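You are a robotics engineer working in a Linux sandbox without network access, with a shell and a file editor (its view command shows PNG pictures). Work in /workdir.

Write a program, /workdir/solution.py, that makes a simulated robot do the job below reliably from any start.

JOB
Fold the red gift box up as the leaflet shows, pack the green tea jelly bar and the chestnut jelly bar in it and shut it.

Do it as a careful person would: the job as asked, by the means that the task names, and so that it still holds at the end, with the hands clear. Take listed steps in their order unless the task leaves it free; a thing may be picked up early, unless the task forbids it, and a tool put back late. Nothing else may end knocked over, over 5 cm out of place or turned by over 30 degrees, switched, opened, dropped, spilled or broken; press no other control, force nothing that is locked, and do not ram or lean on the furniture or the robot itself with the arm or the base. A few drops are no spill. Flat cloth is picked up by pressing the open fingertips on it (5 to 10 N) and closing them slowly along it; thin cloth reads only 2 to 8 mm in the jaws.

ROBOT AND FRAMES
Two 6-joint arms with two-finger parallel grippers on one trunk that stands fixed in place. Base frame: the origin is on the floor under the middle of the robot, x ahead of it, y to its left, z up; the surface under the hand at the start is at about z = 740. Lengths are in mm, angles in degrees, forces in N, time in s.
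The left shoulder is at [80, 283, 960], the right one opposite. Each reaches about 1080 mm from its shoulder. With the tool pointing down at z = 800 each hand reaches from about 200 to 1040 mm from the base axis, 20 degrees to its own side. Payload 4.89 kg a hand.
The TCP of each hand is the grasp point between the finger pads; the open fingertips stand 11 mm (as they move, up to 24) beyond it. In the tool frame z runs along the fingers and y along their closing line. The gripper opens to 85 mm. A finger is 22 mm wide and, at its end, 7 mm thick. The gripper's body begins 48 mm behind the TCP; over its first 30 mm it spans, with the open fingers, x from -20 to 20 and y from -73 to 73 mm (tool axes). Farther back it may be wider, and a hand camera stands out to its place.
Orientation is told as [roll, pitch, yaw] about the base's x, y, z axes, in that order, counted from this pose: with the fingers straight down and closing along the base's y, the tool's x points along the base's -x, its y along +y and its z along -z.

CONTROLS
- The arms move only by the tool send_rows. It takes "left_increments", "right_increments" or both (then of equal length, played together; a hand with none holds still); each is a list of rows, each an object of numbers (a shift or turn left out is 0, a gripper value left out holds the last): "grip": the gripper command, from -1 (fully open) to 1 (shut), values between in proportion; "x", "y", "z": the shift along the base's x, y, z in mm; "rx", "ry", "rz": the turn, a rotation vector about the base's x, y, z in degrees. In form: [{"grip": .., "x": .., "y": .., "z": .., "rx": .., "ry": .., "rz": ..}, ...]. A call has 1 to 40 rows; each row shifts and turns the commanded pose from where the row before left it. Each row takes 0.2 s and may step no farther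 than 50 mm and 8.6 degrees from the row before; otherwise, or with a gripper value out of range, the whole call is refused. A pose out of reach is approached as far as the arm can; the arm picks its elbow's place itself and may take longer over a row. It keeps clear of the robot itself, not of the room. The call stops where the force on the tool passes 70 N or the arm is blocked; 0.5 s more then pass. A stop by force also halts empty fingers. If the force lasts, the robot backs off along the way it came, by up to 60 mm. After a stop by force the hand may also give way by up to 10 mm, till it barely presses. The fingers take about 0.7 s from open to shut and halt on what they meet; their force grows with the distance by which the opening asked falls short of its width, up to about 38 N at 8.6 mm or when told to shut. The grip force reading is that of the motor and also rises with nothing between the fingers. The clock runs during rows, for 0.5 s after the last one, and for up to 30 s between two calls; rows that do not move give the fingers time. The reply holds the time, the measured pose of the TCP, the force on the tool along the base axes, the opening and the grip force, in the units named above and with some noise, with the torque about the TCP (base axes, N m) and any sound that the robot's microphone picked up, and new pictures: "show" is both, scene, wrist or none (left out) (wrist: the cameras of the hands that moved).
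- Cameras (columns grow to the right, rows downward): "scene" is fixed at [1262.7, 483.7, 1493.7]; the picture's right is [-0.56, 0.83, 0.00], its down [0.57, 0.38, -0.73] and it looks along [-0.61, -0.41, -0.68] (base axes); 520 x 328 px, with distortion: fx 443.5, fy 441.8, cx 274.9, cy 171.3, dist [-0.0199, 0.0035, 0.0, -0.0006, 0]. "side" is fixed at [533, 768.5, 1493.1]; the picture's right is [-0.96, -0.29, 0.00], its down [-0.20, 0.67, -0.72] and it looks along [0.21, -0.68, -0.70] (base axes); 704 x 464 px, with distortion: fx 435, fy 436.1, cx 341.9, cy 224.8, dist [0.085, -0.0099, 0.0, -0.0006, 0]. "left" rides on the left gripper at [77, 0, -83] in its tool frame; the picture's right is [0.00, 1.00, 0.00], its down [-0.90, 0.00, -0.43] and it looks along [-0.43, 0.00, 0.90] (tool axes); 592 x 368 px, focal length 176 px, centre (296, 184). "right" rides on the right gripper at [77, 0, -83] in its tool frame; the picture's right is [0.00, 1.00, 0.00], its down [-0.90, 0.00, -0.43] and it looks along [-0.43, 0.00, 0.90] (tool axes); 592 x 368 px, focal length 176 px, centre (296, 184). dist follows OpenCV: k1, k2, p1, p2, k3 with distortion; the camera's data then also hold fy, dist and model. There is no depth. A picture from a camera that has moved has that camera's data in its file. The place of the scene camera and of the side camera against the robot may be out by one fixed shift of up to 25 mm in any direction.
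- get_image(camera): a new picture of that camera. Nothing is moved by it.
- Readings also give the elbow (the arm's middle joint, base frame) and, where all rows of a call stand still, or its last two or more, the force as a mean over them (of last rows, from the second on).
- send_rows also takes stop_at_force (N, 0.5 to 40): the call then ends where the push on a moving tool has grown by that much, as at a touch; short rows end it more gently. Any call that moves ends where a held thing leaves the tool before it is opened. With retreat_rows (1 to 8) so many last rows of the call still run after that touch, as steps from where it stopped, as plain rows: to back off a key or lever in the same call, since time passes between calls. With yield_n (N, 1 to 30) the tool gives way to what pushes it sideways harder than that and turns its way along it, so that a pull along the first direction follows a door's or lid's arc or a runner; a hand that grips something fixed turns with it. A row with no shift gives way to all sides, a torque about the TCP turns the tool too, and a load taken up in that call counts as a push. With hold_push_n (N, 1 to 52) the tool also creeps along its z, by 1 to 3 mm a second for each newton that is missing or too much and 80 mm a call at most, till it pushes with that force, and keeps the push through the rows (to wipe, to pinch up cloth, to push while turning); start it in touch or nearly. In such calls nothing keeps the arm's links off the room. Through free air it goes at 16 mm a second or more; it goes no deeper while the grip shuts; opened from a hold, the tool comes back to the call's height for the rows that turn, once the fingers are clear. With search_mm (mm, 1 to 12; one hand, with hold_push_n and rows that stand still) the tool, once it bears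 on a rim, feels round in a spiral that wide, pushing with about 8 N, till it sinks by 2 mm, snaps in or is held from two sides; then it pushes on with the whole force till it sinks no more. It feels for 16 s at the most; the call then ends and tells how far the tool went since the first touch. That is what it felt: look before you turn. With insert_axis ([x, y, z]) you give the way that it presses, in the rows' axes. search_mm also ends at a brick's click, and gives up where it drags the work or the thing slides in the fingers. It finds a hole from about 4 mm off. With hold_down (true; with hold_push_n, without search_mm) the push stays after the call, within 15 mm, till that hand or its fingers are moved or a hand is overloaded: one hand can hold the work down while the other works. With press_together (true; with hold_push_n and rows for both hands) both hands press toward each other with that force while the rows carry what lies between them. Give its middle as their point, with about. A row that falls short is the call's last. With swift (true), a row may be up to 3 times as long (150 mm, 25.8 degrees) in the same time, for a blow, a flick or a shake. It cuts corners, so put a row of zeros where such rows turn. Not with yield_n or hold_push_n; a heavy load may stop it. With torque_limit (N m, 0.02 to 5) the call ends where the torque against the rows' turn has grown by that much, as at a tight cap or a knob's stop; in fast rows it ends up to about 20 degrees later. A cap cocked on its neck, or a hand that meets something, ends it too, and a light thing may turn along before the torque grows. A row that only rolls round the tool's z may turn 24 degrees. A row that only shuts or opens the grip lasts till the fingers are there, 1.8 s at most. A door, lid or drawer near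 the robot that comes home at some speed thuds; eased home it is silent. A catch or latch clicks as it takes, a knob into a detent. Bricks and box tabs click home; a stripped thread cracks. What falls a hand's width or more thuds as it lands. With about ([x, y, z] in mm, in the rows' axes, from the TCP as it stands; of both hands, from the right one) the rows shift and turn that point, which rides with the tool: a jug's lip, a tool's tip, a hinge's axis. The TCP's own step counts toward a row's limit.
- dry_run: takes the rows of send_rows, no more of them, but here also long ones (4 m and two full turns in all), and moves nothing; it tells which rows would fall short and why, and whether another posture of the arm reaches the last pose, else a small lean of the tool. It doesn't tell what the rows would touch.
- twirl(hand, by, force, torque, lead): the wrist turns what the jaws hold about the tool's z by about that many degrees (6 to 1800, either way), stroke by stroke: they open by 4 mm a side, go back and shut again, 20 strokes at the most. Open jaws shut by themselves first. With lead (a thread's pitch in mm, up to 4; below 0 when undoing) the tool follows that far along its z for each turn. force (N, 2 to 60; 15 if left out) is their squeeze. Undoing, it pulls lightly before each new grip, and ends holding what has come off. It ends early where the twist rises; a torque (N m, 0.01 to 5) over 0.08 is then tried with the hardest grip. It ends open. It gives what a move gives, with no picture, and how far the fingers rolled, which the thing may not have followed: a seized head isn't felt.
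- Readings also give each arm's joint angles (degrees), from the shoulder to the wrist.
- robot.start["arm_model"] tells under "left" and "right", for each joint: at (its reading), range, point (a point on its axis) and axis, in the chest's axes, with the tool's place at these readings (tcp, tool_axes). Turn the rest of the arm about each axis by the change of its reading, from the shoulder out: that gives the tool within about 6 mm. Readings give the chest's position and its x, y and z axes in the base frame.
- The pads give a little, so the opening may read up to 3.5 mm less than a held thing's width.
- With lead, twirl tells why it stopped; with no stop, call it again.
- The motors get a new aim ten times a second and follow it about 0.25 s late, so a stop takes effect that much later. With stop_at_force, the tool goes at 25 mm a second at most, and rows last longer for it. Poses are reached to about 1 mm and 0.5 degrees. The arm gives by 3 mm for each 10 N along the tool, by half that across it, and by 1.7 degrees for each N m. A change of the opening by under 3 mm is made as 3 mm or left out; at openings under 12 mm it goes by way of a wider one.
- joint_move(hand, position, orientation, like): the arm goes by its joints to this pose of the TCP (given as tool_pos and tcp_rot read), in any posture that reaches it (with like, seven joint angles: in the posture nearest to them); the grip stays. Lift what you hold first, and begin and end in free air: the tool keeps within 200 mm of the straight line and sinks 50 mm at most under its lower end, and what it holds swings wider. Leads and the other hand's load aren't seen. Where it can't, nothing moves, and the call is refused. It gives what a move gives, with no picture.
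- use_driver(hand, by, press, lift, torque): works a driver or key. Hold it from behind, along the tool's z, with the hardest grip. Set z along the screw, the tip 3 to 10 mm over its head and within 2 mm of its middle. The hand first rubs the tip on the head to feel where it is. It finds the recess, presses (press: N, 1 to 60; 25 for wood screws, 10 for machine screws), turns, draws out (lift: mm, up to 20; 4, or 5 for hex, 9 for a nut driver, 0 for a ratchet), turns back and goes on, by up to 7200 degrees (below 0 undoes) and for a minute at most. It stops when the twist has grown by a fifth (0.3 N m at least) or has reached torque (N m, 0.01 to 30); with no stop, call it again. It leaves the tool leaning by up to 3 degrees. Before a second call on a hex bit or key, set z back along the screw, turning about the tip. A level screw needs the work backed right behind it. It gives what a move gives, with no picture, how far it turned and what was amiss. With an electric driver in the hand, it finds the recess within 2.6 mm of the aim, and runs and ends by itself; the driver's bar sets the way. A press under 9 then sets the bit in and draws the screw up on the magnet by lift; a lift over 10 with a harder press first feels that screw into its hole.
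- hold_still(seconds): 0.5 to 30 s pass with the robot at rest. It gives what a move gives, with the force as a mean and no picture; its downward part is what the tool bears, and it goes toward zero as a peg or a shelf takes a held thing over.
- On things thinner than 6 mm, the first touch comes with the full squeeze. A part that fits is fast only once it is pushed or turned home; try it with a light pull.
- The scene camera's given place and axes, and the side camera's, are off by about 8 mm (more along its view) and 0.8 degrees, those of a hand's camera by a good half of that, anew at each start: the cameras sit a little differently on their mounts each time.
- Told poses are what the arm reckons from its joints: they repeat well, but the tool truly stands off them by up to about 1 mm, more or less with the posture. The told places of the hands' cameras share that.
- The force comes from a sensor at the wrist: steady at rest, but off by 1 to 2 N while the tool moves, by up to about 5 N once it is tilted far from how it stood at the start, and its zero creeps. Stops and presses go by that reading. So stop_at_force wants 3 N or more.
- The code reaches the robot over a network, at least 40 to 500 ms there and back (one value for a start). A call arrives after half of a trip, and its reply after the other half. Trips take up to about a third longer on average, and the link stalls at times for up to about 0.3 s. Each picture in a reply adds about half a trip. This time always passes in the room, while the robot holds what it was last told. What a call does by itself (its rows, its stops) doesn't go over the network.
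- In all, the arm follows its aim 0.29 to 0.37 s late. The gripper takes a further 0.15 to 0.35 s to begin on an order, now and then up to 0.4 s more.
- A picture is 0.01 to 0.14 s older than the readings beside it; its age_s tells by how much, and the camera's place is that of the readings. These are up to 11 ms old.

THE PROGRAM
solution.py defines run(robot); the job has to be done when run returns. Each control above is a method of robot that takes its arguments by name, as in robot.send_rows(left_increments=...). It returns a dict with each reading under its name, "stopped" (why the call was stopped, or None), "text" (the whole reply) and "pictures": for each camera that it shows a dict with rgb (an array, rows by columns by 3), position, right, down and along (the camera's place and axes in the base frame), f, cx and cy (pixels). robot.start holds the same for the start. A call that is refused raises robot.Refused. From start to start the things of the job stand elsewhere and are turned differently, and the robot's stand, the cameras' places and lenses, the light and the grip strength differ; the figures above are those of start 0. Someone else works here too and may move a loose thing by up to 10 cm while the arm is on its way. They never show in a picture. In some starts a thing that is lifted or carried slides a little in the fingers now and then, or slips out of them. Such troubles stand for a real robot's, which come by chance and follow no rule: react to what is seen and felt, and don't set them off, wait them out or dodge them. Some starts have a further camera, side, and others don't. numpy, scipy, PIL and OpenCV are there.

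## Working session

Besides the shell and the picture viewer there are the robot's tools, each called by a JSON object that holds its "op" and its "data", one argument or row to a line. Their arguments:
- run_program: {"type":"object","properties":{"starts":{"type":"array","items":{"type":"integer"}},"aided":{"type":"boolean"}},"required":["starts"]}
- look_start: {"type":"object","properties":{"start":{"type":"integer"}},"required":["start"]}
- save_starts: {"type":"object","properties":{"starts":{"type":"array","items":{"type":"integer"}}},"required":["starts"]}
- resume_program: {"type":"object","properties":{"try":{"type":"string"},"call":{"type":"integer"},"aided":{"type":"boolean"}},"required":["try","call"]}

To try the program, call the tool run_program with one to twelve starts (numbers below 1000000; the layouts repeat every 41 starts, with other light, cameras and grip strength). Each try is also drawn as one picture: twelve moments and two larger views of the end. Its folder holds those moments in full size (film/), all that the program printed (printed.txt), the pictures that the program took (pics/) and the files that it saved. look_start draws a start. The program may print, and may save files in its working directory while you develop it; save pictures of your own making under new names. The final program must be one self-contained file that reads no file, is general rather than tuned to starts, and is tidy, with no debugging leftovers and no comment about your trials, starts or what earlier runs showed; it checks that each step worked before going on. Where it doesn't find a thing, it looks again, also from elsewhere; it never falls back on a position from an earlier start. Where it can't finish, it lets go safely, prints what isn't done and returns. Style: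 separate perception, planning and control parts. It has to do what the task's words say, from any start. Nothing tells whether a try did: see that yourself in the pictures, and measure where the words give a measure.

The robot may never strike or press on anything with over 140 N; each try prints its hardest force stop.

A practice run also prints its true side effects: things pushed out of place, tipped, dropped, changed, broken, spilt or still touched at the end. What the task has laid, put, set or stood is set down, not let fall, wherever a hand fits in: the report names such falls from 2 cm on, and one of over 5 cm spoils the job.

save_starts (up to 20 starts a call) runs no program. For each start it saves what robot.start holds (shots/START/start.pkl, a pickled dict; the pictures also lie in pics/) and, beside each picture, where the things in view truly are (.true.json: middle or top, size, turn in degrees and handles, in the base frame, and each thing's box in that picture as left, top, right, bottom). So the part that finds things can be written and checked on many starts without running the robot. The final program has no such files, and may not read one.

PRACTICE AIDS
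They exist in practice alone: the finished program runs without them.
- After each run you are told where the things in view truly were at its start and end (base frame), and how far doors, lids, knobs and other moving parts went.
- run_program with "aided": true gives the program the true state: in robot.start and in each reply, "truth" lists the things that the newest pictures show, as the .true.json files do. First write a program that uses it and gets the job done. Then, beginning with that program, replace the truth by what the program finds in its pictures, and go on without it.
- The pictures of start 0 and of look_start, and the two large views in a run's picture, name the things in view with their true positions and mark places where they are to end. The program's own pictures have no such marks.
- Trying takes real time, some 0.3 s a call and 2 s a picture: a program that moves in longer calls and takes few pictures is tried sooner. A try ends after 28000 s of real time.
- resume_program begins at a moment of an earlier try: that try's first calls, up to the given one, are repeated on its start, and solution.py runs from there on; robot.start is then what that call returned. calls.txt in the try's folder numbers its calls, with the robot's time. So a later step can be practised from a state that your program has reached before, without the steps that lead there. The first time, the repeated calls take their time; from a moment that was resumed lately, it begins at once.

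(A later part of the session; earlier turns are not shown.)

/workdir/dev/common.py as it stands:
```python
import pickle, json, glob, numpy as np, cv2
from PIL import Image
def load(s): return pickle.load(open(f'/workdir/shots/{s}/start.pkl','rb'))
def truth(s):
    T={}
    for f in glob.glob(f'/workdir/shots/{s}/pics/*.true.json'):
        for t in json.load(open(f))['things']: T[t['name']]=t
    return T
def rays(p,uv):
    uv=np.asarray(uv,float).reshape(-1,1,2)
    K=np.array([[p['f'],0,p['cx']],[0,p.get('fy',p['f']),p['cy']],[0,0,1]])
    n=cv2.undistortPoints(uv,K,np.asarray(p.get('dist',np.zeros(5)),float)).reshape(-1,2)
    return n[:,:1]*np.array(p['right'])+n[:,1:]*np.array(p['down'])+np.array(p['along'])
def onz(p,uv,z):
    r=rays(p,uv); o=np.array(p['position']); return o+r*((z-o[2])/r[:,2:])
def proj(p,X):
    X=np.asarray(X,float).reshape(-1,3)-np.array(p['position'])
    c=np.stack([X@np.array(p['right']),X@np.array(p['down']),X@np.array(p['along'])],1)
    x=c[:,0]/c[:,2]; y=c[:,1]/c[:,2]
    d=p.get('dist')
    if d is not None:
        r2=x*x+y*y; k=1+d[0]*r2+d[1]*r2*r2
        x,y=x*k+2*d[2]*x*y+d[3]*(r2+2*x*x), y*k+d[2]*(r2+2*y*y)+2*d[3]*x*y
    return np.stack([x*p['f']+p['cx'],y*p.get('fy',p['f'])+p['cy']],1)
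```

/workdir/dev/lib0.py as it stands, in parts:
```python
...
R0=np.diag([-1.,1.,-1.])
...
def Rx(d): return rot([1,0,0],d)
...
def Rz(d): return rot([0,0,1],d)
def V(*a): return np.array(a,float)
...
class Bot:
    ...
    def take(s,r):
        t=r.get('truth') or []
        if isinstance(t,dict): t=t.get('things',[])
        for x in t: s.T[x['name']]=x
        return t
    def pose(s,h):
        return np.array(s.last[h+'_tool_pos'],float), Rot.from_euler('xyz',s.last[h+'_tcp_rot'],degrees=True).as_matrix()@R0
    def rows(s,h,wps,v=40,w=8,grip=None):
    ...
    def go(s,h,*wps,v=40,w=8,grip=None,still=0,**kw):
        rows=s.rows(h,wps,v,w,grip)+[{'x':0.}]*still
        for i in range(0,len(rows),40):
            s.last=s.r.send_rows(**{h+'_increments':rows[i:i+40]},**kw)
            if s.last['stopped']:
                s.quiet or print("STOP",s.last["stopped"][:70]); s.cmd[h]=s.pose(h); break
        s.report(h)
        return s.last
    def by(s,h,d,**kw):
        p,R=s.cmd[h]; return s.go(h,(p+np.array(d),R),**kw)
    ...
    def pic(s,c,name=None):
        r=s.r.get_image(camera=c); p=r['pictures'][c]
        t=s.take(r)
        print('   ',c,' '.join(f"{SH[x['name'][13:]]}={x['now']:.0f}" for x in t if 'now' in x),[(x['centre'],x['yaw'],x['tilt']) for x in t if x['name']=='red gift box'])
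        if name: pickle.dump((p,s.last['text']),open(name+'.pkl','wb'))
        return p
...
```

{"op": "run_program", "data": {
  "starts": [8],
  "aided": true
}}

```text
start 8: the program ran to its end; ended at 81 s after 52 calls; force stops 0; side effects: gift box is still touched; picture: runs/007_start8/film.png
truly, at the start (base frame, mm): red gift box middle [569.0, -59.0, 741.0], turned -92.0 degrees; green tea jelly bar middle [668.0, 280.0, 751.0], turned -47.0 degrees; red gift box inside top [570.0, -59.0, 742.0], turned -92.0 degrees; chestnut jelly bar middle [671.0, -312.0, 751.0], turned 141.0 degrees; red gift box right back ear middle [655.0, -179.0, 741.0], turned to 0.0 degrees (shut 90.0, open 0.0); red gift box right side middle [565.0, -176.0, 741.0], turned to -0.0 degrees (shut 90.0, open 0.0); red gift box left side middle [572.0, 58.0, 741.0], turned to -0.0 degrees (shut 90.0, open 0.0); red gift box left back ear middle [662.0, 55.0, 741.0], turned to 0.0 degrees (shut 90.0, open 0.0); red gift box right lid wing middle [746.0, -172.0, 741.0], turned to 0.0 degrees (shut 90.0, open 0.0); red gift box left front ear middle [481.0, 60.0, 741.0], turned to -0.0 degrees (shut 90.0, open 0.0); red gift box right front ear middle [474.0, -173.0, 741.0], turned to -0.0 degrees (shut 90.0, open 0.0); red gift box left lid wing middle [753.0, 42.0, 741.0], turned to 0.0 degrees (shut 90.0, open 0.0); red gift box back wall middle [659.0, -62.0, 741.0], turned to -0.0 degrees (shut 90.0, open 0.0); red gift box lid middle [746.0, -65.0, 741.0], turned to 0.0 degrees (shut 90.0, open 0.0); red gift box front wall middle [478.0, -57.0, 741.0], turned to -0.0 degrees (shut 90.0, open 0.0); red gift box wall top middle [450.0, -56.0,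 741.0], turned to -0.0 degrees (shut 90.0, open 0.0)
truly, at the end (base frame, mm): red gift box middle [570.0, -60.0, 741.0], turned -92.0 degrees; green tea jelly bar middle [668.0, 280.0, 751.0], turned -47.0 degrees; red gift box inside top [571.0, -60.0, 742.0], turned -92.0 degrees; chestnut jelly bar middle [671.0, -312.0, 751.0], turned 141.0 degrees; red gift box left side middle [573.0, 57.0, 745.0], turned to 9.1 degrees (shut 90.0, open 0.0); red gift box right side middle [566.0, -177.0, 741.0], turned to 0.1 degrees (shut 90.0, open 0.0); red gift box left back ear middle [663.0, 54.0, 745.0], turned to 0.1 degrees (shut 90.0, open 0.0); red gift box left front ear middle [482.0, 59.0, 745.0], turned to 0.0 degrees (shut 90.0, open 0.0); red gift box right back ear middle [656.0, -179.0, 741.0], turned to 0.1 degrees (shut 90.0, open 0.0); red gift box right front ear middle [475.0, -174.0, 741.0], turned to 0.0 degrees (shut 90.0, open 0.0); red gift box back wall middle [660.0, -63.0, 741.0], turned to 0.1 degrees (shut 90.0, open 0.0); red gift box front wall middle [479.0, -57.0, 741.0], turned to 0.0 degrees (shut 90.0, open 0.0); red gift box wall top middle [451.0, -57.0, 741.0], turned to -0.0 degrees (shut 90.0, open 0.0); red gift box inner wall middle [423.0, -56.0, 741.0], turned to -0.0 degrees (shut 90.0, open 0.0); red gift box right lid wing middle [748.0, -173.0, 741.0], turned to 0.0 degrees (shut 90.0, open 0.0); red gift box left lid wing middle [754.0, 42.0, 741.0], turned to -0.0 degrees (shut 90.0, open 0.0)
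truly, parts that move: red gift box right back ear turns from 90 (shut) to 0 (open) degrees: 0 at the start, 0 to 0.1 on the way, 0.1 at the end; red gift box right side turns from 90 (shut) to 0 (open) degrees: -0 at the start, -0 to 0.1 on the way, 0.1 at the end; red gift box left side turns from 90 (shut) to 0 (open) degrees: -0 at the start, -0.1 to 28.8 on the way, 9.1 at the end; red gift box left back ear turns from 90 (shut) to 0 (open) degrees: 0 at the start, 0 to 0.1 on the way, 0.1 at the end; red gift box right lid wing turns from 90 (shut) to 0 (open) degrees: 0 at the start, 0 to 0 on the way, 0 at the end; red gift box left front ear turns from 90 (shut) to 0 (open) degrees: -0 at the start, -0 to -0 on the way, 0 at the end; red gift box right front ear turns from 90 (shut) to 0 (open) degrees: -0 at the start, -0 to -0 on the way, 0 at the end; red gift box left lid wing turns from 90 (shut) to 0 (open) degrees: 0 at the start, 0 to 0 on the way, -0 at the end
, -0.73, 16.64]
right_still pressing with: 20
right_moment: [0.08, 0.05, 0.04]
right_finger_gap: 0.0
right_grip_force: 17.1
right_joint angles: [7.2, 31.8, 0.0, 117.1, 152.2, 69.9, 9.5]
right_elbow: [281.0, -385.1, 1320.9]
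right joints allow a turn about the tool's z of: [160.0, -180.0]
chest position: [-0.3, 0.1, 960.1]
chest axes: [[1.0, 0.0, 0.0005], [0.0, 1.0, -0.0001], [-0.0005, 0.0001, 1.0]] [-5.4, -0.5, 20.6] [567.3, -137.4, 764.1]
outer touch pt [572.9  87.4 739.9] [-0.9, 0.5, 2.3]
   86.5,739.8:1.2,2.7 85.3,739.9:1.2,2.8 83.8,740.0:1.4,2.7 82.6,740.0:1.5,2.7 81.8,740.0:2.0,3.1 81.0,741.0:3.4,6.7 79.7,741.2:3.6,5.5 78.8,741.5:4.0,7.2 78.0,741.5:4.6,7.8 76.5,741.6:4.0,7.3 R [-3.3, -0.3, 19.9]
  F [-0.1, 0.3, -0.2]
    side RS=0 LS=-0 RB=0 LB=0 RF=0 LF=0 BW=0 FW=0 WT=-0 IW=-0 RW=0 LW=-0 [([569.0, -59.0, 741.0], -92.0, 0)]
narrow touch pt [573.8  87.5 739.9] [-1.3, -0.2, 2.7]
   86.6,740.0:1.6,3.0 84.8,739.9:1.4,2.0 83.9,739.9:1.3,2.7 83.5,739.9:3.4,2.7 83.5,739.9:6.8,3.0 83.3,739.8:9.6,3.2 R [-2.6, -1.3, 20.0]
  F [0.4, 9.9, 1.5]
    side RS=0 LS=22 RB=0 LB=0 RF=0 LF=0 BW=0 FW=0 WT=-0 IW=-0 RW=0 LW=-0 [([570.0, -60.0, 741.0], -92.0, 0)]
    side RS=0 LS=5 RB=0 RF=0 LB=0 LF=0 BW=0 FW=0 WT=-0 IW=-0 RW=0 LID=-0 [([570.0, -60.0, 741.0], -92.0, 0)]
pad touch pt [575.1  85.5 740.3] [-0.5, -0.4, 2.4]
   84.7,740.3:-0.4,2.6 84.1,740.3:1.1,2.6 82.3,740.1:2.1,2.6 82.2,740.1:3.2,2.6 82.1,740.0:6.4,2.2 81.9,740.0:9.3,3.0 R [-1.8, -1.8, 19.9]
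  F [0.9, 7.1, 0.8]
    side LS=29 RS=0 LB=0 LF=0 RB=0 RF=0 BW=0 FW=0 WT=-0 IW=-0 LW=-0 RW=0 [([570.0, -60.0, 741.0], -92.0, 0)]
    side LS=9 RS=0 LB=0 LF=0 RB=0 RF=0 BW=0 FW=0 WT=-0 IW=-0 RW=0 LW=-0 [([570.0, -60.0, 741.0], -92.0, 0)]
```

```bash
cd /workdir; cat dev/lib0.py > solution.py; cat >> solution.py <<'E'
def run(robot):
    b=Bot(robot); b.quiet=True
    c=V(569,-59,740); B=Rz(-91.8)
    W=lambda x,y,z: c+B@V(x,y,z)
    Rr=Rz(-1.8)@Rx(25)@R0
    b.go('right',(W(70,0,60)-Rr[:,2]*24,Rr),grip=1)
    b.go('right',(W(70,0,10)-Rr[:,2]*24,Rr))
    b.by('right',(0,0,-15),v=2,stop_at_force=4)
    b.by('right',(0,0,0),still=5,hold_push_n=15,hold_down=True,insert_axis=[0,0,-1])
    R=Rz(-91.8)@R0; pt=V(-11,0,24)
    P=lambda x,y,z:(W(x,y,z)-R@pt,R)
    b.go('left',P(-147,0,50),grip=1,still=3)
    b.by('left',(0,0,-42))
    b.by('left',(0,0,-15),v=2,stop_at_force=3)
    b.go('left',P(-140,0,-0.3),v=1.5,still=2)
    print(b.last['left_wrist_force'])
    arc=lambda r,t,dz=0:P(-91-r*np.cos(np.radians(t)),0,r*np.sin(np.radians(t))+dz)
    b.go('left',*[arc(49.5,t) for t in (2,4,6,9,12,16,20,25,30,35,40,45)],still=2)
    def show(tag):
        print(tag,b.last['clock'],b.last['left_wrist_force'],end=' '); b.pic('side')
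    show(45)
    b.by('left',(0,25,0),v=10,still=2); show('rel')
    for th in (60,90,120,150):
        b.go('left',P(-150,0,10 if th==60 else 15))
        if th==60: b.go('left',P(-138,0,10),P(-130,0,25),P(-117,0,35),v=8,still=3)
        else:
            b.go('left',P(-135,0,20),P(-115,0,35),P(-92,0,40),v=8)
            if th>90: b.go('left',*[arc(40,t,1) for t in range(100,th+1,10)],still=3)
        show(th)
        if th>90: b.go('left',*[arc(40,t,1) for t in range(th,89,-10)])
        b.go('left',P(-150,0,40),v=10,still=1); show('rel')
        if th>=120:
            robot.hold_still(seconds=20); show('20s')
    # an ear, side standing
    b.pic('left'); b.pic('scene')
E
```

```text
(no output)
```

{"op": "run_program", "data": {
  "starts": [8],
  "aided": true
}}

```text
start 8: the program ran to its end; ended at 98 s after 42 calls; force stops 0; side effects: gift box is still touched; picture: runs/008_start8/film.png
truly, at the start (base frame, mm): red gift box middle [569.0, -59.0, 741.0], turned -92.0 degrees; green tea jelly bar middle [668.0, 280.0, 751.0], turned -47.0 degrees; red gift box inside top [570.0, -59.0, 742.0], turned -92.0 degrees; chestnut jelly bar middle [671.0, -312.0, 751.0], turned 141.0 degrees; red gift box right back ear middle [655.0, -179.0, 741.0], turned to 0.0 degrees (shut 90.0, open 0.0); red gift box right side middle [565.0, -176.0, 741.0], turned to -0.0 degrees (shut 90.0, open 0.0); red gift box left side middle [572.0, 58.0, 741.0], turned to -0.0 degrees (shut 90.0, open 0.0); red gift box left back ear middle [662.0, 55.0, 741.0], turned to 0.0 degrees (shut 90.0, open 0.0); red gift box right lid wing middle [746.0, -172.0, 741.0], turned to 0.0 degrees (shut 90.0, open 0.0); red gift box left front ear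 middle [481.0, 60.0, 741.0], turned to -0.0 degrees (shut 90.0, open 0.0); red gift box right front ear middle [474.0, -173.0, 741.0], turned to -0.0 degrees (shut 90.0, open 0.0); red gift box left lid wing middle [753.0, 42.0, 741.0], turned to 0.0 degrees (shut 90.0, open 0.0); red gift box back wall middle [659.0, -62.0, 741.0], turned to -0.0 degrees (shut 90.0, open 0.0); red gift box lid middle [746.0, -65.0, 741.0], turned to 0.0 degrees (shut 90.0, open 0.0); red gift box front wall middle [478.0, -57.0, 741.0], turned to -0.0 degrees (shut 90.0, open 0.0); red gift box wall top middle [450.0, -56.0, 741.0], turned to -0.0 degrees (shut 90.0, open 0.0)
truly, at the end (base frame, mm): red gift box middle [570.0, -60.0, 741.0], turned -92.0 degrees; green tea jelly bar middle [668.0, 280.0, 751.0], turned -47.0 degrees; red gift box inside top [571.0, -60.0, 742.0], turned -92.0 degrees; chestnut jelly bar middle [671.0, -312.0, 751.0], turned 141.0 degrees; red gift box right side middle [566.0, -177.0, 741.0], turned to 0.1 degrees (shut 90.0, open 0.0); red gift box left side middle [574.0, 57.0, 744.0], turned to 7.6 degrees (shut 90.0, open 0.0); red gift box right back ear middle [656.0, -179.0, 741.0], turned to 0.1 degrees (shut 90.0, open 0.0); red gift box right front ear middle [475.0, -173.0, 741.0], turned to 0.0 degrees (shut 90.0, open 0.0); red gift box left front ear middle [482.0, 60.0, 744.0], turned to -0.0 degrees (shut 90.0, open 0.0); red gift box left back ear middle [664.0, 54.0, 744.0], turned to 0.0 degrees (shut 90.0, open 0.0); red gift box back wall middle [661.0, -63.0, 741.0], turned to 0.1 degrees (shut 90.0, open 0.0); red gift box front wall middle [479.0, -57.0, 741.0], turned to 0.0 degrees (shut 90.0, open 0.0); red gift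 box wall top middle [451.0, -56.0, 741.0], turned to -0.0 degrees (shut 90.0, open 0.0); red gift box inner wall middle [423.0, -55.0, 741.0], turned to -0.0 degrees (shut 90.0, open 0.0); red gift box right lid wing middle [747.0, -173.0, 741.0], turned to 0.0 degrees (shut 90.0, open 0.0); red gift box lid middle [748.0, -66.0, 741.0], turned to -0.1 degrees (shut 90.0, open 0.0)
truly, parts that move: red gift box right back ear turns from 90 (shut) to 0 (open) degrees: 0 at the start, 0 to 0.1 on the way, 0.1 at the end; red gift box right side turns from 90 (shut) to 0 (open) degrees: -0 at the start, -0 to 0.1 on the way, 0.1 at the end; red gift box left side turns from 90 (shut) to 0 (open) degrees: -0 at the start, -0 to 7.6 on the way, 7.6 at the end; red gift box left back ear turns from 90 (shut) to 0 (open) degrees: 0 at the start, 0 to 0 on the way, 0 at the end; red gift box right lid wing turns from 90 (shut) to 0 (open) degrees: 0 at the start, 0 to 0 on the way, 0 at the end; red gift box left front ear turns from 90 (shut) to 0 (open) degrees: -0 at the start, -0 to -0 on the way, -0 at the end; red gift box right front ear turns from 90 (shut) to 0 (open) degrees: -0 at the start, -0 to -0 on the way, 0 at the end; red gift box left lid wing turns from 90 (shut) to 0 (open) degrees: 0 at the start, 0 to 0 on the way, -0 at the end
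[0.4, 8.0, -0.1]
45 20.5 [-0.1, 0.3, -0.1]     side RS=0 LS=8 RB=0 RF=0 LB=0 LF=-0 BW=0 FW=0 WT=-0 IW=-0 RW=0 LW=-0 [([570.0, -60.0, 741.0], -92.0, 0)]
rel 22.5 [0.1, -0.1, 0.0]     side RS=0 LS=8 RB=0 RF=0 LF=-0 LB=0 BW=0 FW=0 WT=-0 IW=-0 RW=0 LID=-0 [([570.0, -60.0, 741.0], -92.0, 0)]
60 26.7 [-0.3, 0.5, -0.2]     side RS=0 LS=8 RB=0 RF=0 LB=0 LF=-0 BW=0 FW=0 WT=-0 IW=-0 RW=0 LW=-0 [([570.0, -60.0, 741.0], -92.0, 0)]
rel 28.7 [0.0, -0.2, 0.4]     side RS=0 LS=8 RB=0 RF=0 LB=0 LF=-0 BW=0 FW=0 WT=-0 IW=-0 RW=0 LID=-0 [([570.0, -60.0, 741.0], -92.0, 0)]
90 32.5 [-0.1, 0.1, 0.5]     side RS=0 LS=8 RB=0 RF=0 LB=0 LF=-0 BW=0 FW=0 WT=-0 IW=-0 RW=0 LW=-0 [([570.0, -60.0, 741.0], -92.0, 0)]
rel 34.9 [0.1, -0.2, 0.2]     side RS=0 LS=8 RB=0 RF=0 LB=0 LF=-0 BW=0 FW=0 WT=-0 IW=-0 RW=0 LID=-0 [([570.0, -60.0, 741.0], -92.0, 0)]
120 40.7 [0.0, 0.5, 0.1]     side RS=0 LS=8 RB=0 RF=0 LB=0 LF=-0 BW=0 FW=0 WT=-0 IW=-0 RW=0 LW=-0 [([570.0, -60.0, 741.0], -92.0, 0)]
rel 44.6 [0.3, 0.1, -0.4]     side RS=0 LS=8 RB=0 RF=0 LB=0 LF=-0 BW=0 FW=0 WT=-0 IW=-0 RW=0 LID=-0 [([570.0, -60.0, 741.0], -92.0, 0)]
20s 44.6 [0.3, 0.1, -0.4]     side RS=0 LS=8 RB=0 RF=0 LB=0 LF=-0 BW=0 FW=0 WT=-0 IW=-0 RW=0 LID=-0 [([570.0, -60.0, 741.0], -92.0, 0)]
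150 71.9 [-0.4, 0.5, 0.3]     side RS=0 LS=8 RB=0 RF=0 LB=0 LF=-0 FW=0 BW=0 WT=-0 IW=-0 RW=0 LW=-0 [([570.0, -60.0, 741.0], -92.0, 0)]
rel 76.5 [-0.4, -0.8, 0.3]     side RS=0 LS=8 RB=0 RF=0 LF=-0 LB=0 BW=0 FW=0 WT=-0 IW=-0 RW=0 LID=-0 [([570.0, -60.0, 741.0], -92.0, 0)]
20s 76.5 [-0.4, -0.8, 0.3]     side RS=0 LS=8 RB=0 RF=0 LF=-0 LB=0 BW=0 FW=0 WT=-0 IW=-0 RW=0 LID=-0 [([570.0, -60.0, 741.0], -92.0, 0)]
    left RS=0 LS=8 RB=0 RF=0 LF=-0 LB=0 BW=0 FW=0 WT=-0 IW=-0 RW=0 LID=-0 [([570.0, -60.0, 741.0], -92.0, 0)]
    scene RS=0 LS=8 RB=0 RF=0 LF=-0 LB=0 BW=0 FW=0 WT=-0 IW=-0 RW=0 LID=-0 [([570.0, -60.0, 741.0], -92.0, 0)]
```

```bash
cd /workdir; cat dev/lib0.py > solution.py; cat >> solution.py <<'E'
def run(robot):
    b=Bot(robot); b.quiet=True
    c=V(570,-60,740); B=Rz(-91.8)
    W=lambda x,y,z: c+B@V(x,y,z)
    R=Rz(-91.8)@R0; pt=V(-11,0,24)
    P=lambda x,y,z:(W(x,y,z)-R@pt,R)
    arc=lambda r,t,dz=0:P(-91-r*np.cos(np.radians(t)),0,r*np.sin(np.radians(t))+dz)
    def show(tag):
        print(tag,b.last['left_wrist_force'],b.last['left_moment'],end=' '); p=robot.get_image(camera='side'); b.take(p)
        print([b.T['red gift box left '+k]['now'] for k in ('side','front ear','back ear')],b.T['red gift box']['centre'],b.T['red gift box']['tilt'])
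    b.go('left',P(-150,0,30),P(-150,0,0.8),still=1)
    b.go('left',P(-140.5,0,0.8),v=2,still=1)
    show('edge')
    b.go('left',*[arc(49.5,t,-6) for t in (10,14,18,22,26,30,35,40,45)],still=2)
    show(45)
    b.by('left',(0,25,0),v=10,still=2); show('rel')
    for th in (60,90,120,150):
        b.go('left',P(-150,0,10 if th==60 else 15))
        if th==60: b.go('left',P(-138,0,10),P(-130,0,25),P(-117,0,35),v=8,still=3)
        else:
            b.go('left',P(-135,0,20),P(-115,0,35),P(-92,0,40),v=8,still=3)
            if th>90: b.go('left',*[arc(40,t,1) for t in range(100,th+1,10)],still=3)
        show(th)
        if th>90: b.go('left',*[arc(40,t,1) for t in range(th,89,-10)])
        b.go('left',P(-150,0,40),v=10,still=1); show('rel')
        if th>=120:
            robot.hold_still(seconds=20); show('20s')
E
```

```text
(no output)
```

```bash
cd /workdir; sed -n 8,16p runs/008_start8/calls.txt
```

```text
8 16.9 s send_rows
9 20.5 s send_rows
10 20.6 s get_image
11 22.5 s send_rows
12 22.6 s get_image
13 23.7 s send_rows
14 26.7 s send_rows
15 26.8 s get_image
16 28.7 s send_rows
```

{"op": "resume_program", "data": {
  "try": "008_start8",
  "call": 11,
  "aided": true
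}}

```text
start 8: the program ran to its end; ended at 108 s after 35 calls; force stops 0; side effects: gift box is still touched; picture: runs/009_start8/film.png
truly, at the start (base frame, mm): red gift box middle [569.0, -59.0, 741.0], turned -92.0 degrees; green tea jelly bar middle [668.0, 280.0, 751.0], turned -47.0 degrees; red gift box inside top [570.0, -59.0, 742.0], turned -92.0 degrees; chestnut jelly bar middle [671.0, -312.0, 751.0], turned 141.0 degrees; red gift box right back ear middle [655.0, -179.0, 741.0], turned to 0.0 degrees (shut 90.0, open 0.0); red gift box right side middle [565.0, -176.0, 741.0], turned to -0.0 degrees (shut 90.0, open 0.0); red gift box left side middle [572.0, 58.0, 741.0], turned to -0.0 degrees (shut 90.0, open 0.0); red gift box left back ear middle [662.0, 55.0, 741.0], turned to 0.0 degrees (shut 90.0, open 0.0); red gift box right lid wing middle [746.0, -172.0, 741.0], turned to 0.0 degrees (shut 90.0, open 0.0); red gift box left front ear middle [481.0, 60.0, 741.0], turned to -0.0 degrees (shut 90.0, open 0.0); red gift box right front ear middle [474.0, -173.0, 741.0], turned to -0.0 degrees (shut 90.0, open 0.0); red gift box left lid wing middle [753.0, 42.0, 741.0], turned to 0.0 degrees (shut 90.0, open 0.0); red gift box back wall middle [659.0, -62.0, 741.0], turned to -0.0 degrees (shut 90.0, open 0.0); red gift box lid middle [746.0, -65.0, 741.0], turned to 0.0 degrees (shut 90.0, open 0.0); red gift box front wall middle [478.0, -57.0, 741.0], turned to -0.0 degrees (shut 90.0, open 0.0); red gift box wall top middle [450.0, -56.0, 741.0], turned to -0.0 degrees (shut 90.0, open 0.0)
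truly, at the end (base frame, mm): red gift box middle [570.0, -60.0, 741.0], turned -92.0 degrees; green tea jelly bar middle [668.0, 280.0, 751.0], turned -47.0 degrees; red gift box inside top [571.0, -60.0, 742.0], turned -92.0 degrees; chestnut jelly bar middle [671.0, -312.0, 751.0], turned 141.0 degrees; red gift box right side middle [566.0, -177.0, 741.0], turned to 0.1 degrees (shut 90.0, open 0.0); red gift box left side middle [573.0, 37.0, 767.0], turned to 78.1 degrees (shut 90.0, open 0.0); red gift box right back ear middle [656.0, -179.0, 741.0], turned to 0.1 degrees (shut 90.0, open 0.0); red gift box right front ear middle [475.0, -173.0, 741.0], turned to -0.0 degrees (shut 90.0, open 0.0); red gift box left front ear middle [482.0, 43.0, 765.0], turned to -7.8 degrees (shut 90.0, open 0.0); red gift box left back ear middle [663.0, 37.0, 765.0], turned to -7.7 degrees (shut 90.0, open 0.0); red gift box back wall middle [661.0, -63.0, 741.0], turned to 0.1 degrees (shut 90.0, open 0.0); red gift box front wall middle [479.0, -57.0, 741.0], turned to 0.0 degrees (shut 90.0, open 0.0); red gift box wall top middle [451.0, -56.0, 741.0], turned to -0.0 degrees (shut 90.0, open 0.0); red gift box inner wall middle [423.0, -55.0, 741.0], turned to -0.0 degrees (shut 90.0, open 0.0); red gift box right lid wing middle [747.0, -173.0, 741.0], turned to 0.0 degrees (shut 90.0, open 0.0); red gift box lid middle [748.0, -66.0, 741.0], turned to -0.1 degrees (shut 90.0, open 0.0)
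truly, parts that move: red gift box right back ear turns from 90 (shut) to 0 (open) degrees: 0 at the start, 0 to 0.1 on the way, 0.1 at the end; red gift box right side turns from 90 (shut) to 0 (open) degrees: -0 at the start, -0 to 0.1 on the way, 0.1 at the end; red gift box left side turns from 90 (shut) to 0 (open) degrees: -0 at the start, -0 to 147.9 on the way, 78.1 at the end; red gift box left back ear turns from 90 (shut) to 0 (open) degrees: 0 at the start, -22.3 to 0 on the way, -7.7 at the end; red gift box right lid wing turns from 90 (shut) to 0 (open) degrees: 0 at the start, 0 to 0 on the way, 0 at the end; red gift box left front ear turns from 90 (shut) to 0 (open) degrees: -0 at the start, -22.3 to -0 on the way, -7.8 at the end; red gift box right front ear turns from 90 (shut) to 0 (open) degrees: -0 at the start, -0 to -0 on the way, -0 at the end; red gift box left lid wing turns from 90 (shut) to 0 (open) degrees: 0 at the start, 0 to 0 on the way, -0 at the end
edge [1.3, 5.9, 1.3] [0.03, 0.03, 0.0] [7.1, -0.0, 0.0] [570.0, -60.0, 741.0] 0
45 [0.0, 5.6, 2.9] [-0.03, -0.01, -0.02] [45.8, -0.0, 0.0] [570.0, -60.0, 741.0] 0
rel [-0.1, -0.1, 0.3] [0.02, -0.03, -0.01] [19.8, -0.0, 0.0] [570.0, -60.0, 741.0] 0
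60 [0.0, 2.0, 0.2] [-0.02, -0.05, -0.01] [60.4, -0.0, 0.0] [570.0, -60.0, 741.0] 0
rel [0.2, -0.3, 0.3] [0.04, 0.02, -0.01] [28.5, -0.0, 0.0] [570.0, -60.0, 741.0] 0
90 [0.0, 1.2, 0.0] [0.02, -0.03, -0.01] [89.8, -0.0, 0.0] [570.0, -60.0, 741.0] 0
rel [-0.4, -0.4, -0.2] [0.06, -0.05, 0.0] [45.2, -0.0, 0.0] [570.0, -60.0, 741.0] 0
120 [0.3, 1.1, 1.5] [-0.05, -0.03, 0.01] [121.1, -0.0, 0.0] [570.0, -60.0, 741.0] 0
rel [-0.1, -0.1, 0.3] [0.01, -0.02, -0.01] [63.2, -0.0, 0.0] [570.0, -60.0, 741.0] 0
20s [-0.1, -0.1, 0.3] [0.01, -0.02, -0.01] [63.2, -0.0, 0.0] [570.0, -60.0, 741.0] 0
150 [0.3, 6.9, 4.1] [0.11, 0.02, 0.0] [147.9, -22.3, -22.3] [570.0, -60.0, 741.0] 0
rel [0.1, -0.4, 0.1] [0.07, 0.0, -0.02] [78.1, -7.8, -7.8] [570.0, -60.0, 741.0] 0
20s [0.1, -0.4, 0.1] [0.07, 0.0, -0.02] [78.1, -7.8, -7.7] [570.0, -60.0, 741.0] 0
```

```bash
cd /workdir; cat dev/lib0.py > solution.py; cat >> solution.py <<'E'
def run(robot):
    b=Bot(robot); b.quiet=True
    c=V(570,-60,740); B=Rz(-91.8)
    W=lambda x,y,z: c+B@V(x,y,z)
    R=Rz(-91.8)@R0; pt=V(-11,0,24)
    P=lambda x,y,z:(W(x,y,z)-R@pt,R)
    arc=lambda r,t,dz=0:P(-91-r*np.cos(np.radians(t)),0,r*np.sin(np.radians(t))+dz)
    def show(tag):
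        print(tag,b.last['left_wrist_force'],b.pose('left')[0]-b.cmd['left'][0],end=' '); p=robot.get_image(camera='side'); b.take(p)
        print([b.T['red gift box left '+k]['now'] for k in ('side','front ear','back ear')],b.T['red gift box']['centre'],b.T['red gift box']['yaw'])
    b.go('left',P(-150,0,30),P(-150,0,0.8),still=1)
    b.go('left',P(-140.5,0,0.8),v=2,still=1)
    b.go('left',*[arc(49.5,t,-6) for t in (10,14,18,22,26,30,35,40,45)],P(-115,0,35),P(-92,0,40))
    b.go('left',*[arc(42,t,1) for t in range(100,121,10)],still=3)
    for th in (130,140,150,160,170,180):
        b.go('left',arc(46,th,1),still=3); show(th)
    b.go('left',*[arc(46,t,2) for t in range(170,79,-10)])
    b.go('left',P(-150,0,45),v=10,still=1); show('rel')
    b.go('left',P(-250,0,200))
    b.pic('left')
    b.by('right',(0,0,60))
    Rr=Rz(-1.8)@R0
    b.go('right',(W(0,30,70),Rr),grip=-1)
    b.go('right',(W(0,30,18),Rr))
    b.by('right',(0,0,-15),v=2,stop_at_force=4)
    for dz in (0.5,1,1.5):
        b.by('right',(0,0,-dz),still=3); print(b.last['right_wrist_force'],b.pose('right')[0])
        b.by('right',(0,20,0),v=5); print(b.last['right_wrist_force'],b.pose('right')[0]); show('slide')
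    p,Q=b.cmd['right']
    b.go('right',(p,Rz(30)@Q)); print(b.last['right_wrist_force'],b.last['right_moment']); show('turn')
    b.go('right',(p+V(40,0,0),Rz(-30)@Q),v=10); print(b.last['right_wrist_force']); show('turn')
    b.by('right',(0,0,60))
E
```

```text
(no output)
```

{"op": "resume_program", "data": {
  "try": "008_start8",
  "call": 11,
  "aided": true
}}

```text
start 8: the program ran to its end; ended at 70 s after 39 calls; force stops 0; side effects: none; picture: runs/010_start8/film.png
truly, at the start (base frame, mm): red gift box middle [569.0, -59.0, 741.0], turned -92.0 degrees; green tea jelly bar middle [668.0, 280.0, 751.0], turned -47.0 degrees; red gift box inside top [570.0, -59.0, 742.0], turned -92.0 degrees; chestnut jelly bar middle [671.0, -312.0, 751.0], turned 141.0 degrees; red gift box right back ear middle [655.0, -179.0, 741.0], turned to 0.0 degrees (shut 90.0, open 0.0); red gift box right side middle [565.0, -176.0, 741.0], turned to -0.0 degrees (shut 90.0, open 0.0); red gift box left side middle [572.0, 58.0, 741.0], turned to -0.0 degrees (shut 90.0, open 0.0); red gift box left back ear middle [662.0, 55.0, 741.0], turned to 0.0 degrees (shut 90.0, open 0.0); red gift box right lid wing middle [746.0, -172.0, 741.0], turned to 0.0 degrees (shut 90.0, open 0.0); red gift box left front ear middle [481.0, 60.0, 741.0], turned to -0.0 degrees (shut 90.0, open 0.0); red gift box right front ear middle [474.0, -173.0, 741.0], turned to -0.0 degrees (shut 90.0, open 0.0); red gift box left lid wing middle [753.0, 42.0, 741.0], turned to 0.0 degrees (shut 90.0, open 0.0); red gift box back wall middle [659.0, -62.0, 741.0], turned to -0.0 degrees (shut 90.0, open 0.0); red gift box lid middle [746.0, -65.0, 741.0], turned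 to 0.0 degrees (shut 90.0, open 0.0); red gift box front wall middle [478.0, -57.0, 741.0], turned to -0.0 degrees (shut 90.0, open 0.0); red gift box wall top middle [450.0, -56.0, 741.0], turned to -0.0 degrees (shut 90.0, open 0.0)
truly, at the end (base frame, mm): red gift box middle [591.0, -10.0, 741.0], turned -102.0 degrees; green tea jelly bar middle [668.0, 280.0, 751.0], turned -47.0 degrees; red gift box inside top [592.0, -10.0, 742.0], turned -102.0 degrees; chestnut jelly bar middle [671.0, -312.0, 751.0], turned 141.0 degrees; red gift box back wall middle [680.0, -29.0, 741.0], turned to 0.0 degrees (shut 90.0, open 0.0); red gift box left side middle [610.0, 82.0, 767.0], turned to 85.1 degrees (shut 90.0, open 0.0); red gift box left back ear middle [695.0, 83.0, 765.0], turned to -44.1 degrees (shut 90.0, open 0.0); red gift box lid middle [765.0, -47.0, 741.0], turned to -0.0 degrees (shut 90.0, open 0.0); red gift box front wall middle [502.0, 9.0, 741.0], turned to 0.1 degrees (shut 90.0, open 0.0); red gift box right back ear middle [655.0, -143.0, 741.0], turned to 0.1 degrees (shut 90.0, open 0.0); red gift box right side middle [567.0, -124.0, 741.0], turned to 0.1 degrees (shut 90.0, open 0.0); red gift box left front ear middle [529.0, 116.0, 765.0], turned to -34.4 degrees (shut 90.0, open 0.0); red gift box left lid wing middle [790.0, 57.0, 741.0], turned to 0.1 degrees (shut 90.0, open 0.0); red gift box wall top middle [474.0, 15.0, 741.0], turned to 0.0 degrees (shut 90.0, open 0.0); red gift box right lid wing middle [746.0, -152.0, 741.0], turned to 0.0 degrees (shut 90.0, open 0.0); red gift box right front ear middle [477.0, -105.0, 741.0], turned to 0.0 degrees (shut 90.0, open 0.0)
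truly, parts that move: red gift box right back ear turns from 90 (shut) to 0 (open) degrees: 0 at the start, 0 to 0.1 on the way, 0.1 at the end; red gift box right side turns from 90 (shut) to 0 (open) degrees: -0 at the start, -0 to 0.1 on the way, 0.1 at the end; red gift box left side turns from 90 (shut) to 0 (open) degrees: -0 at the start, -0 to 166.4 on the way, 85.1 at the end; red gift box left back ear turns from 90 (shut) to 0 (open) degrees: 0 at the start, -82 to 0 on the way, -44.1 at the end; red gift box right lid wing turns from 90 (shut) to 0 (open) degrees: 0 at the start, 0 to 0 on the way, 0 at the end; red gift box left front ear turns from 90 (shut) to 0 (open) degrees: -0 at the start, -82 to -0 on the way, -34.4 at the end; red gift box right front ear turns from 90 (shut) to 0 (open) degrees: -0 at the start, -0 to -0 on the way, 0 at the end; red gift box left lid wing turns from 90 (shut) to 0 (open) degrees: 0 at the start, 0 to 0.1 on the way, 0.1 at the end
130 [-0.2, 1.3, 0.2] [-1.2  0.8 -0. ] [130.6, -0.0, 0.0] [570.0, -60.0, 741.0] -92.0
140 [-0.8, 3.1, 1.4] [-0.7  0.3  0.3] [140.5, -5.5, -5.5] [570.0, -60.0, 741.0] -92.0
150 [-0.3, 4.0, 4.8] [-0.6  1.   1.7] [148.3, -23.8, -23.8] [570.0, -60.0, 741.0] -92.0
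160 [-0.2, 3.0, 4.4] [-0.6  0.4  1.9] [159.0, -62.5, -62.4] [570.0, -60.0, 741.0] -92.0
170 [-3.4, 6.0, 12.3] [-0.4  0.9  4.7] [164.5, -77.4, -82.0] [570.0, -60.0, 741.0] -92.0
180 [-5.3, 11.3, 27.8] [-0.5  1.2 10.9] [166.4, -82.0, -82.0] [570.0, -60.0, 741.0] -92.0
rel [0.1, -0.1, -0.1] [-0.6  0.1  0. ] [95.9, -42.1, -43.6] [570.0, -60.0, 741.0] -92.0
    left RS=0 RB=0 RF=0 BW=0 FW=0 WT=-0 LS=96 IW=-0 RW=0 LID=-0 LB=-44 LF=-42 [([570.0, -60.0, 741.0], -92.0, 0)]
[-0.5, -0.5, 2.7] [598.8 -59.6 752.7]
[-0.2, -1.7, 2.7] [598.9 -40.2 752.7]
slide [-0.4, -0.3, -0.3] [-0.6  0.4 -0.9] [95.6, -42.1, -43.6] [570.0, -50.0, 741.0] -92.0
[-1.0, -2.4, 5.4] [599.2 -39.2 752.6]
[0.8, -2.7, 4.8] [599.  -19.6 752.4]
slide [-0.1, -0.4, 0.2] [-0.6  0.4 -0.8] [88.5, -42.1, -43.6] [571.0, -35.0, 741.0] -92.0
[-1.4, -2.6, 7.5] [599.  -19.5 752.3]
[0.1, -3.9, 8.5] [599.8  -0.4 752.2]
slide [-0.5, -0.3, 0.0] [-0.7  0.3 -0.8] [84.4, -36.1, -38.1] [571.0, -19.0, 741.0] -92.0
[0.8, 0.6, 7.7] [0.1, 0.01, -0.25]
turn [-0.3, -0.4, 0.3] [-0.7  0.4 -0.8] [85.2, -42.6, -37.0] [570.0, -19.0, 741.0] -90.0
[-1.5, 0.3, 8.1]
turn [-0.1, -0.2, 0.3] [-0.7  0.5 -0.8] [85.1, -34.4, -44.1] [591.0, -10.0, 741.0] -102.0
```

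```bash
cd /workdir/dev; cat > handview.py <<'E'
from common import *
from lib0 import *
def tile(p,pos,R,ax,off=(0,0,0)):
    # orthographic resample of the picture on a plane through the tool axis
    S=3; a=np.arange(-130,130,1/S); z=np.arange(-260,40,1/S)
    A,Z=np.meshgrid(a,z); L=np.zeros(A.shape+(3,)); L[...,ax]=A; L[...,2]=Z
    P=L.reshape(-1,3)@R.T+pos+off
    uv=proj(p,P).reshape(A.shape+(2,)).astype('f4')
    im=cv2.remap(p['rgb'],uv[...,0],uv[...,1],cv2.INTER_CUBIC)
    im=(255*(im/255.)**0.55).astype('u1')
    for t in range(-120,130,20): cv2.putText(im,str(t),((t+130)*S-8,12),0,.35,(255,255,0))
    for t in range(-240,40,20): cv2.putText(im,str(t),(0,(t+260)*S+4),0,.35,(255,255,0))
    for u in range(-120,130,20):
        for v in range(-240,40,20): cv2.circle(im,((u+130)*S,(v+260)*S),1,(0,255,0),-1)
    return im
best=[]
for s in range(40):
    S=load(s)
    for c in ('scene','side'):
        p=S['pictures'][c]
        for h in ('left','right'):
            pos=np.array(S[h+'_tool_pos']); uv=proj(p,[pos,pos+[0,0,200]]); H,W=p['rgb'].shape[:2]
            if (uv>30).all() and (uv[:,0]<W-30).all() and (uv[:,1]<H-30).all():
                d=pos+[0,0,80]-p['position']; n=np.linalg.norm(d)
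                best.append((abs(d[1])/n,abs(d[0])/n,p['f']/n,s,c,h))
ims=[]
for ax in (0,1):
    b=max(best,key=lambda t:t[ax]**3*t[2]); print(b)
    S=load(b[3]); ims.append(tile(S['pictures'][b[4]],np.array(S[b[5]+'_tool_pos']),R0,ax))
Image.fromarray(np.hstack(ims)).save('m1.png')
E
python3 handview.py
```

```text
(np.float64(0.8495891086453489), np.float64(0.08469216389164787), np.float64(0.7746776670928941), 9, 'scene', 'left')
(np.float64(0.15176276499028588), np.float64(0.8352633033583006), np.float64(0.9991995521713368), 1, 'side', 'left')
```

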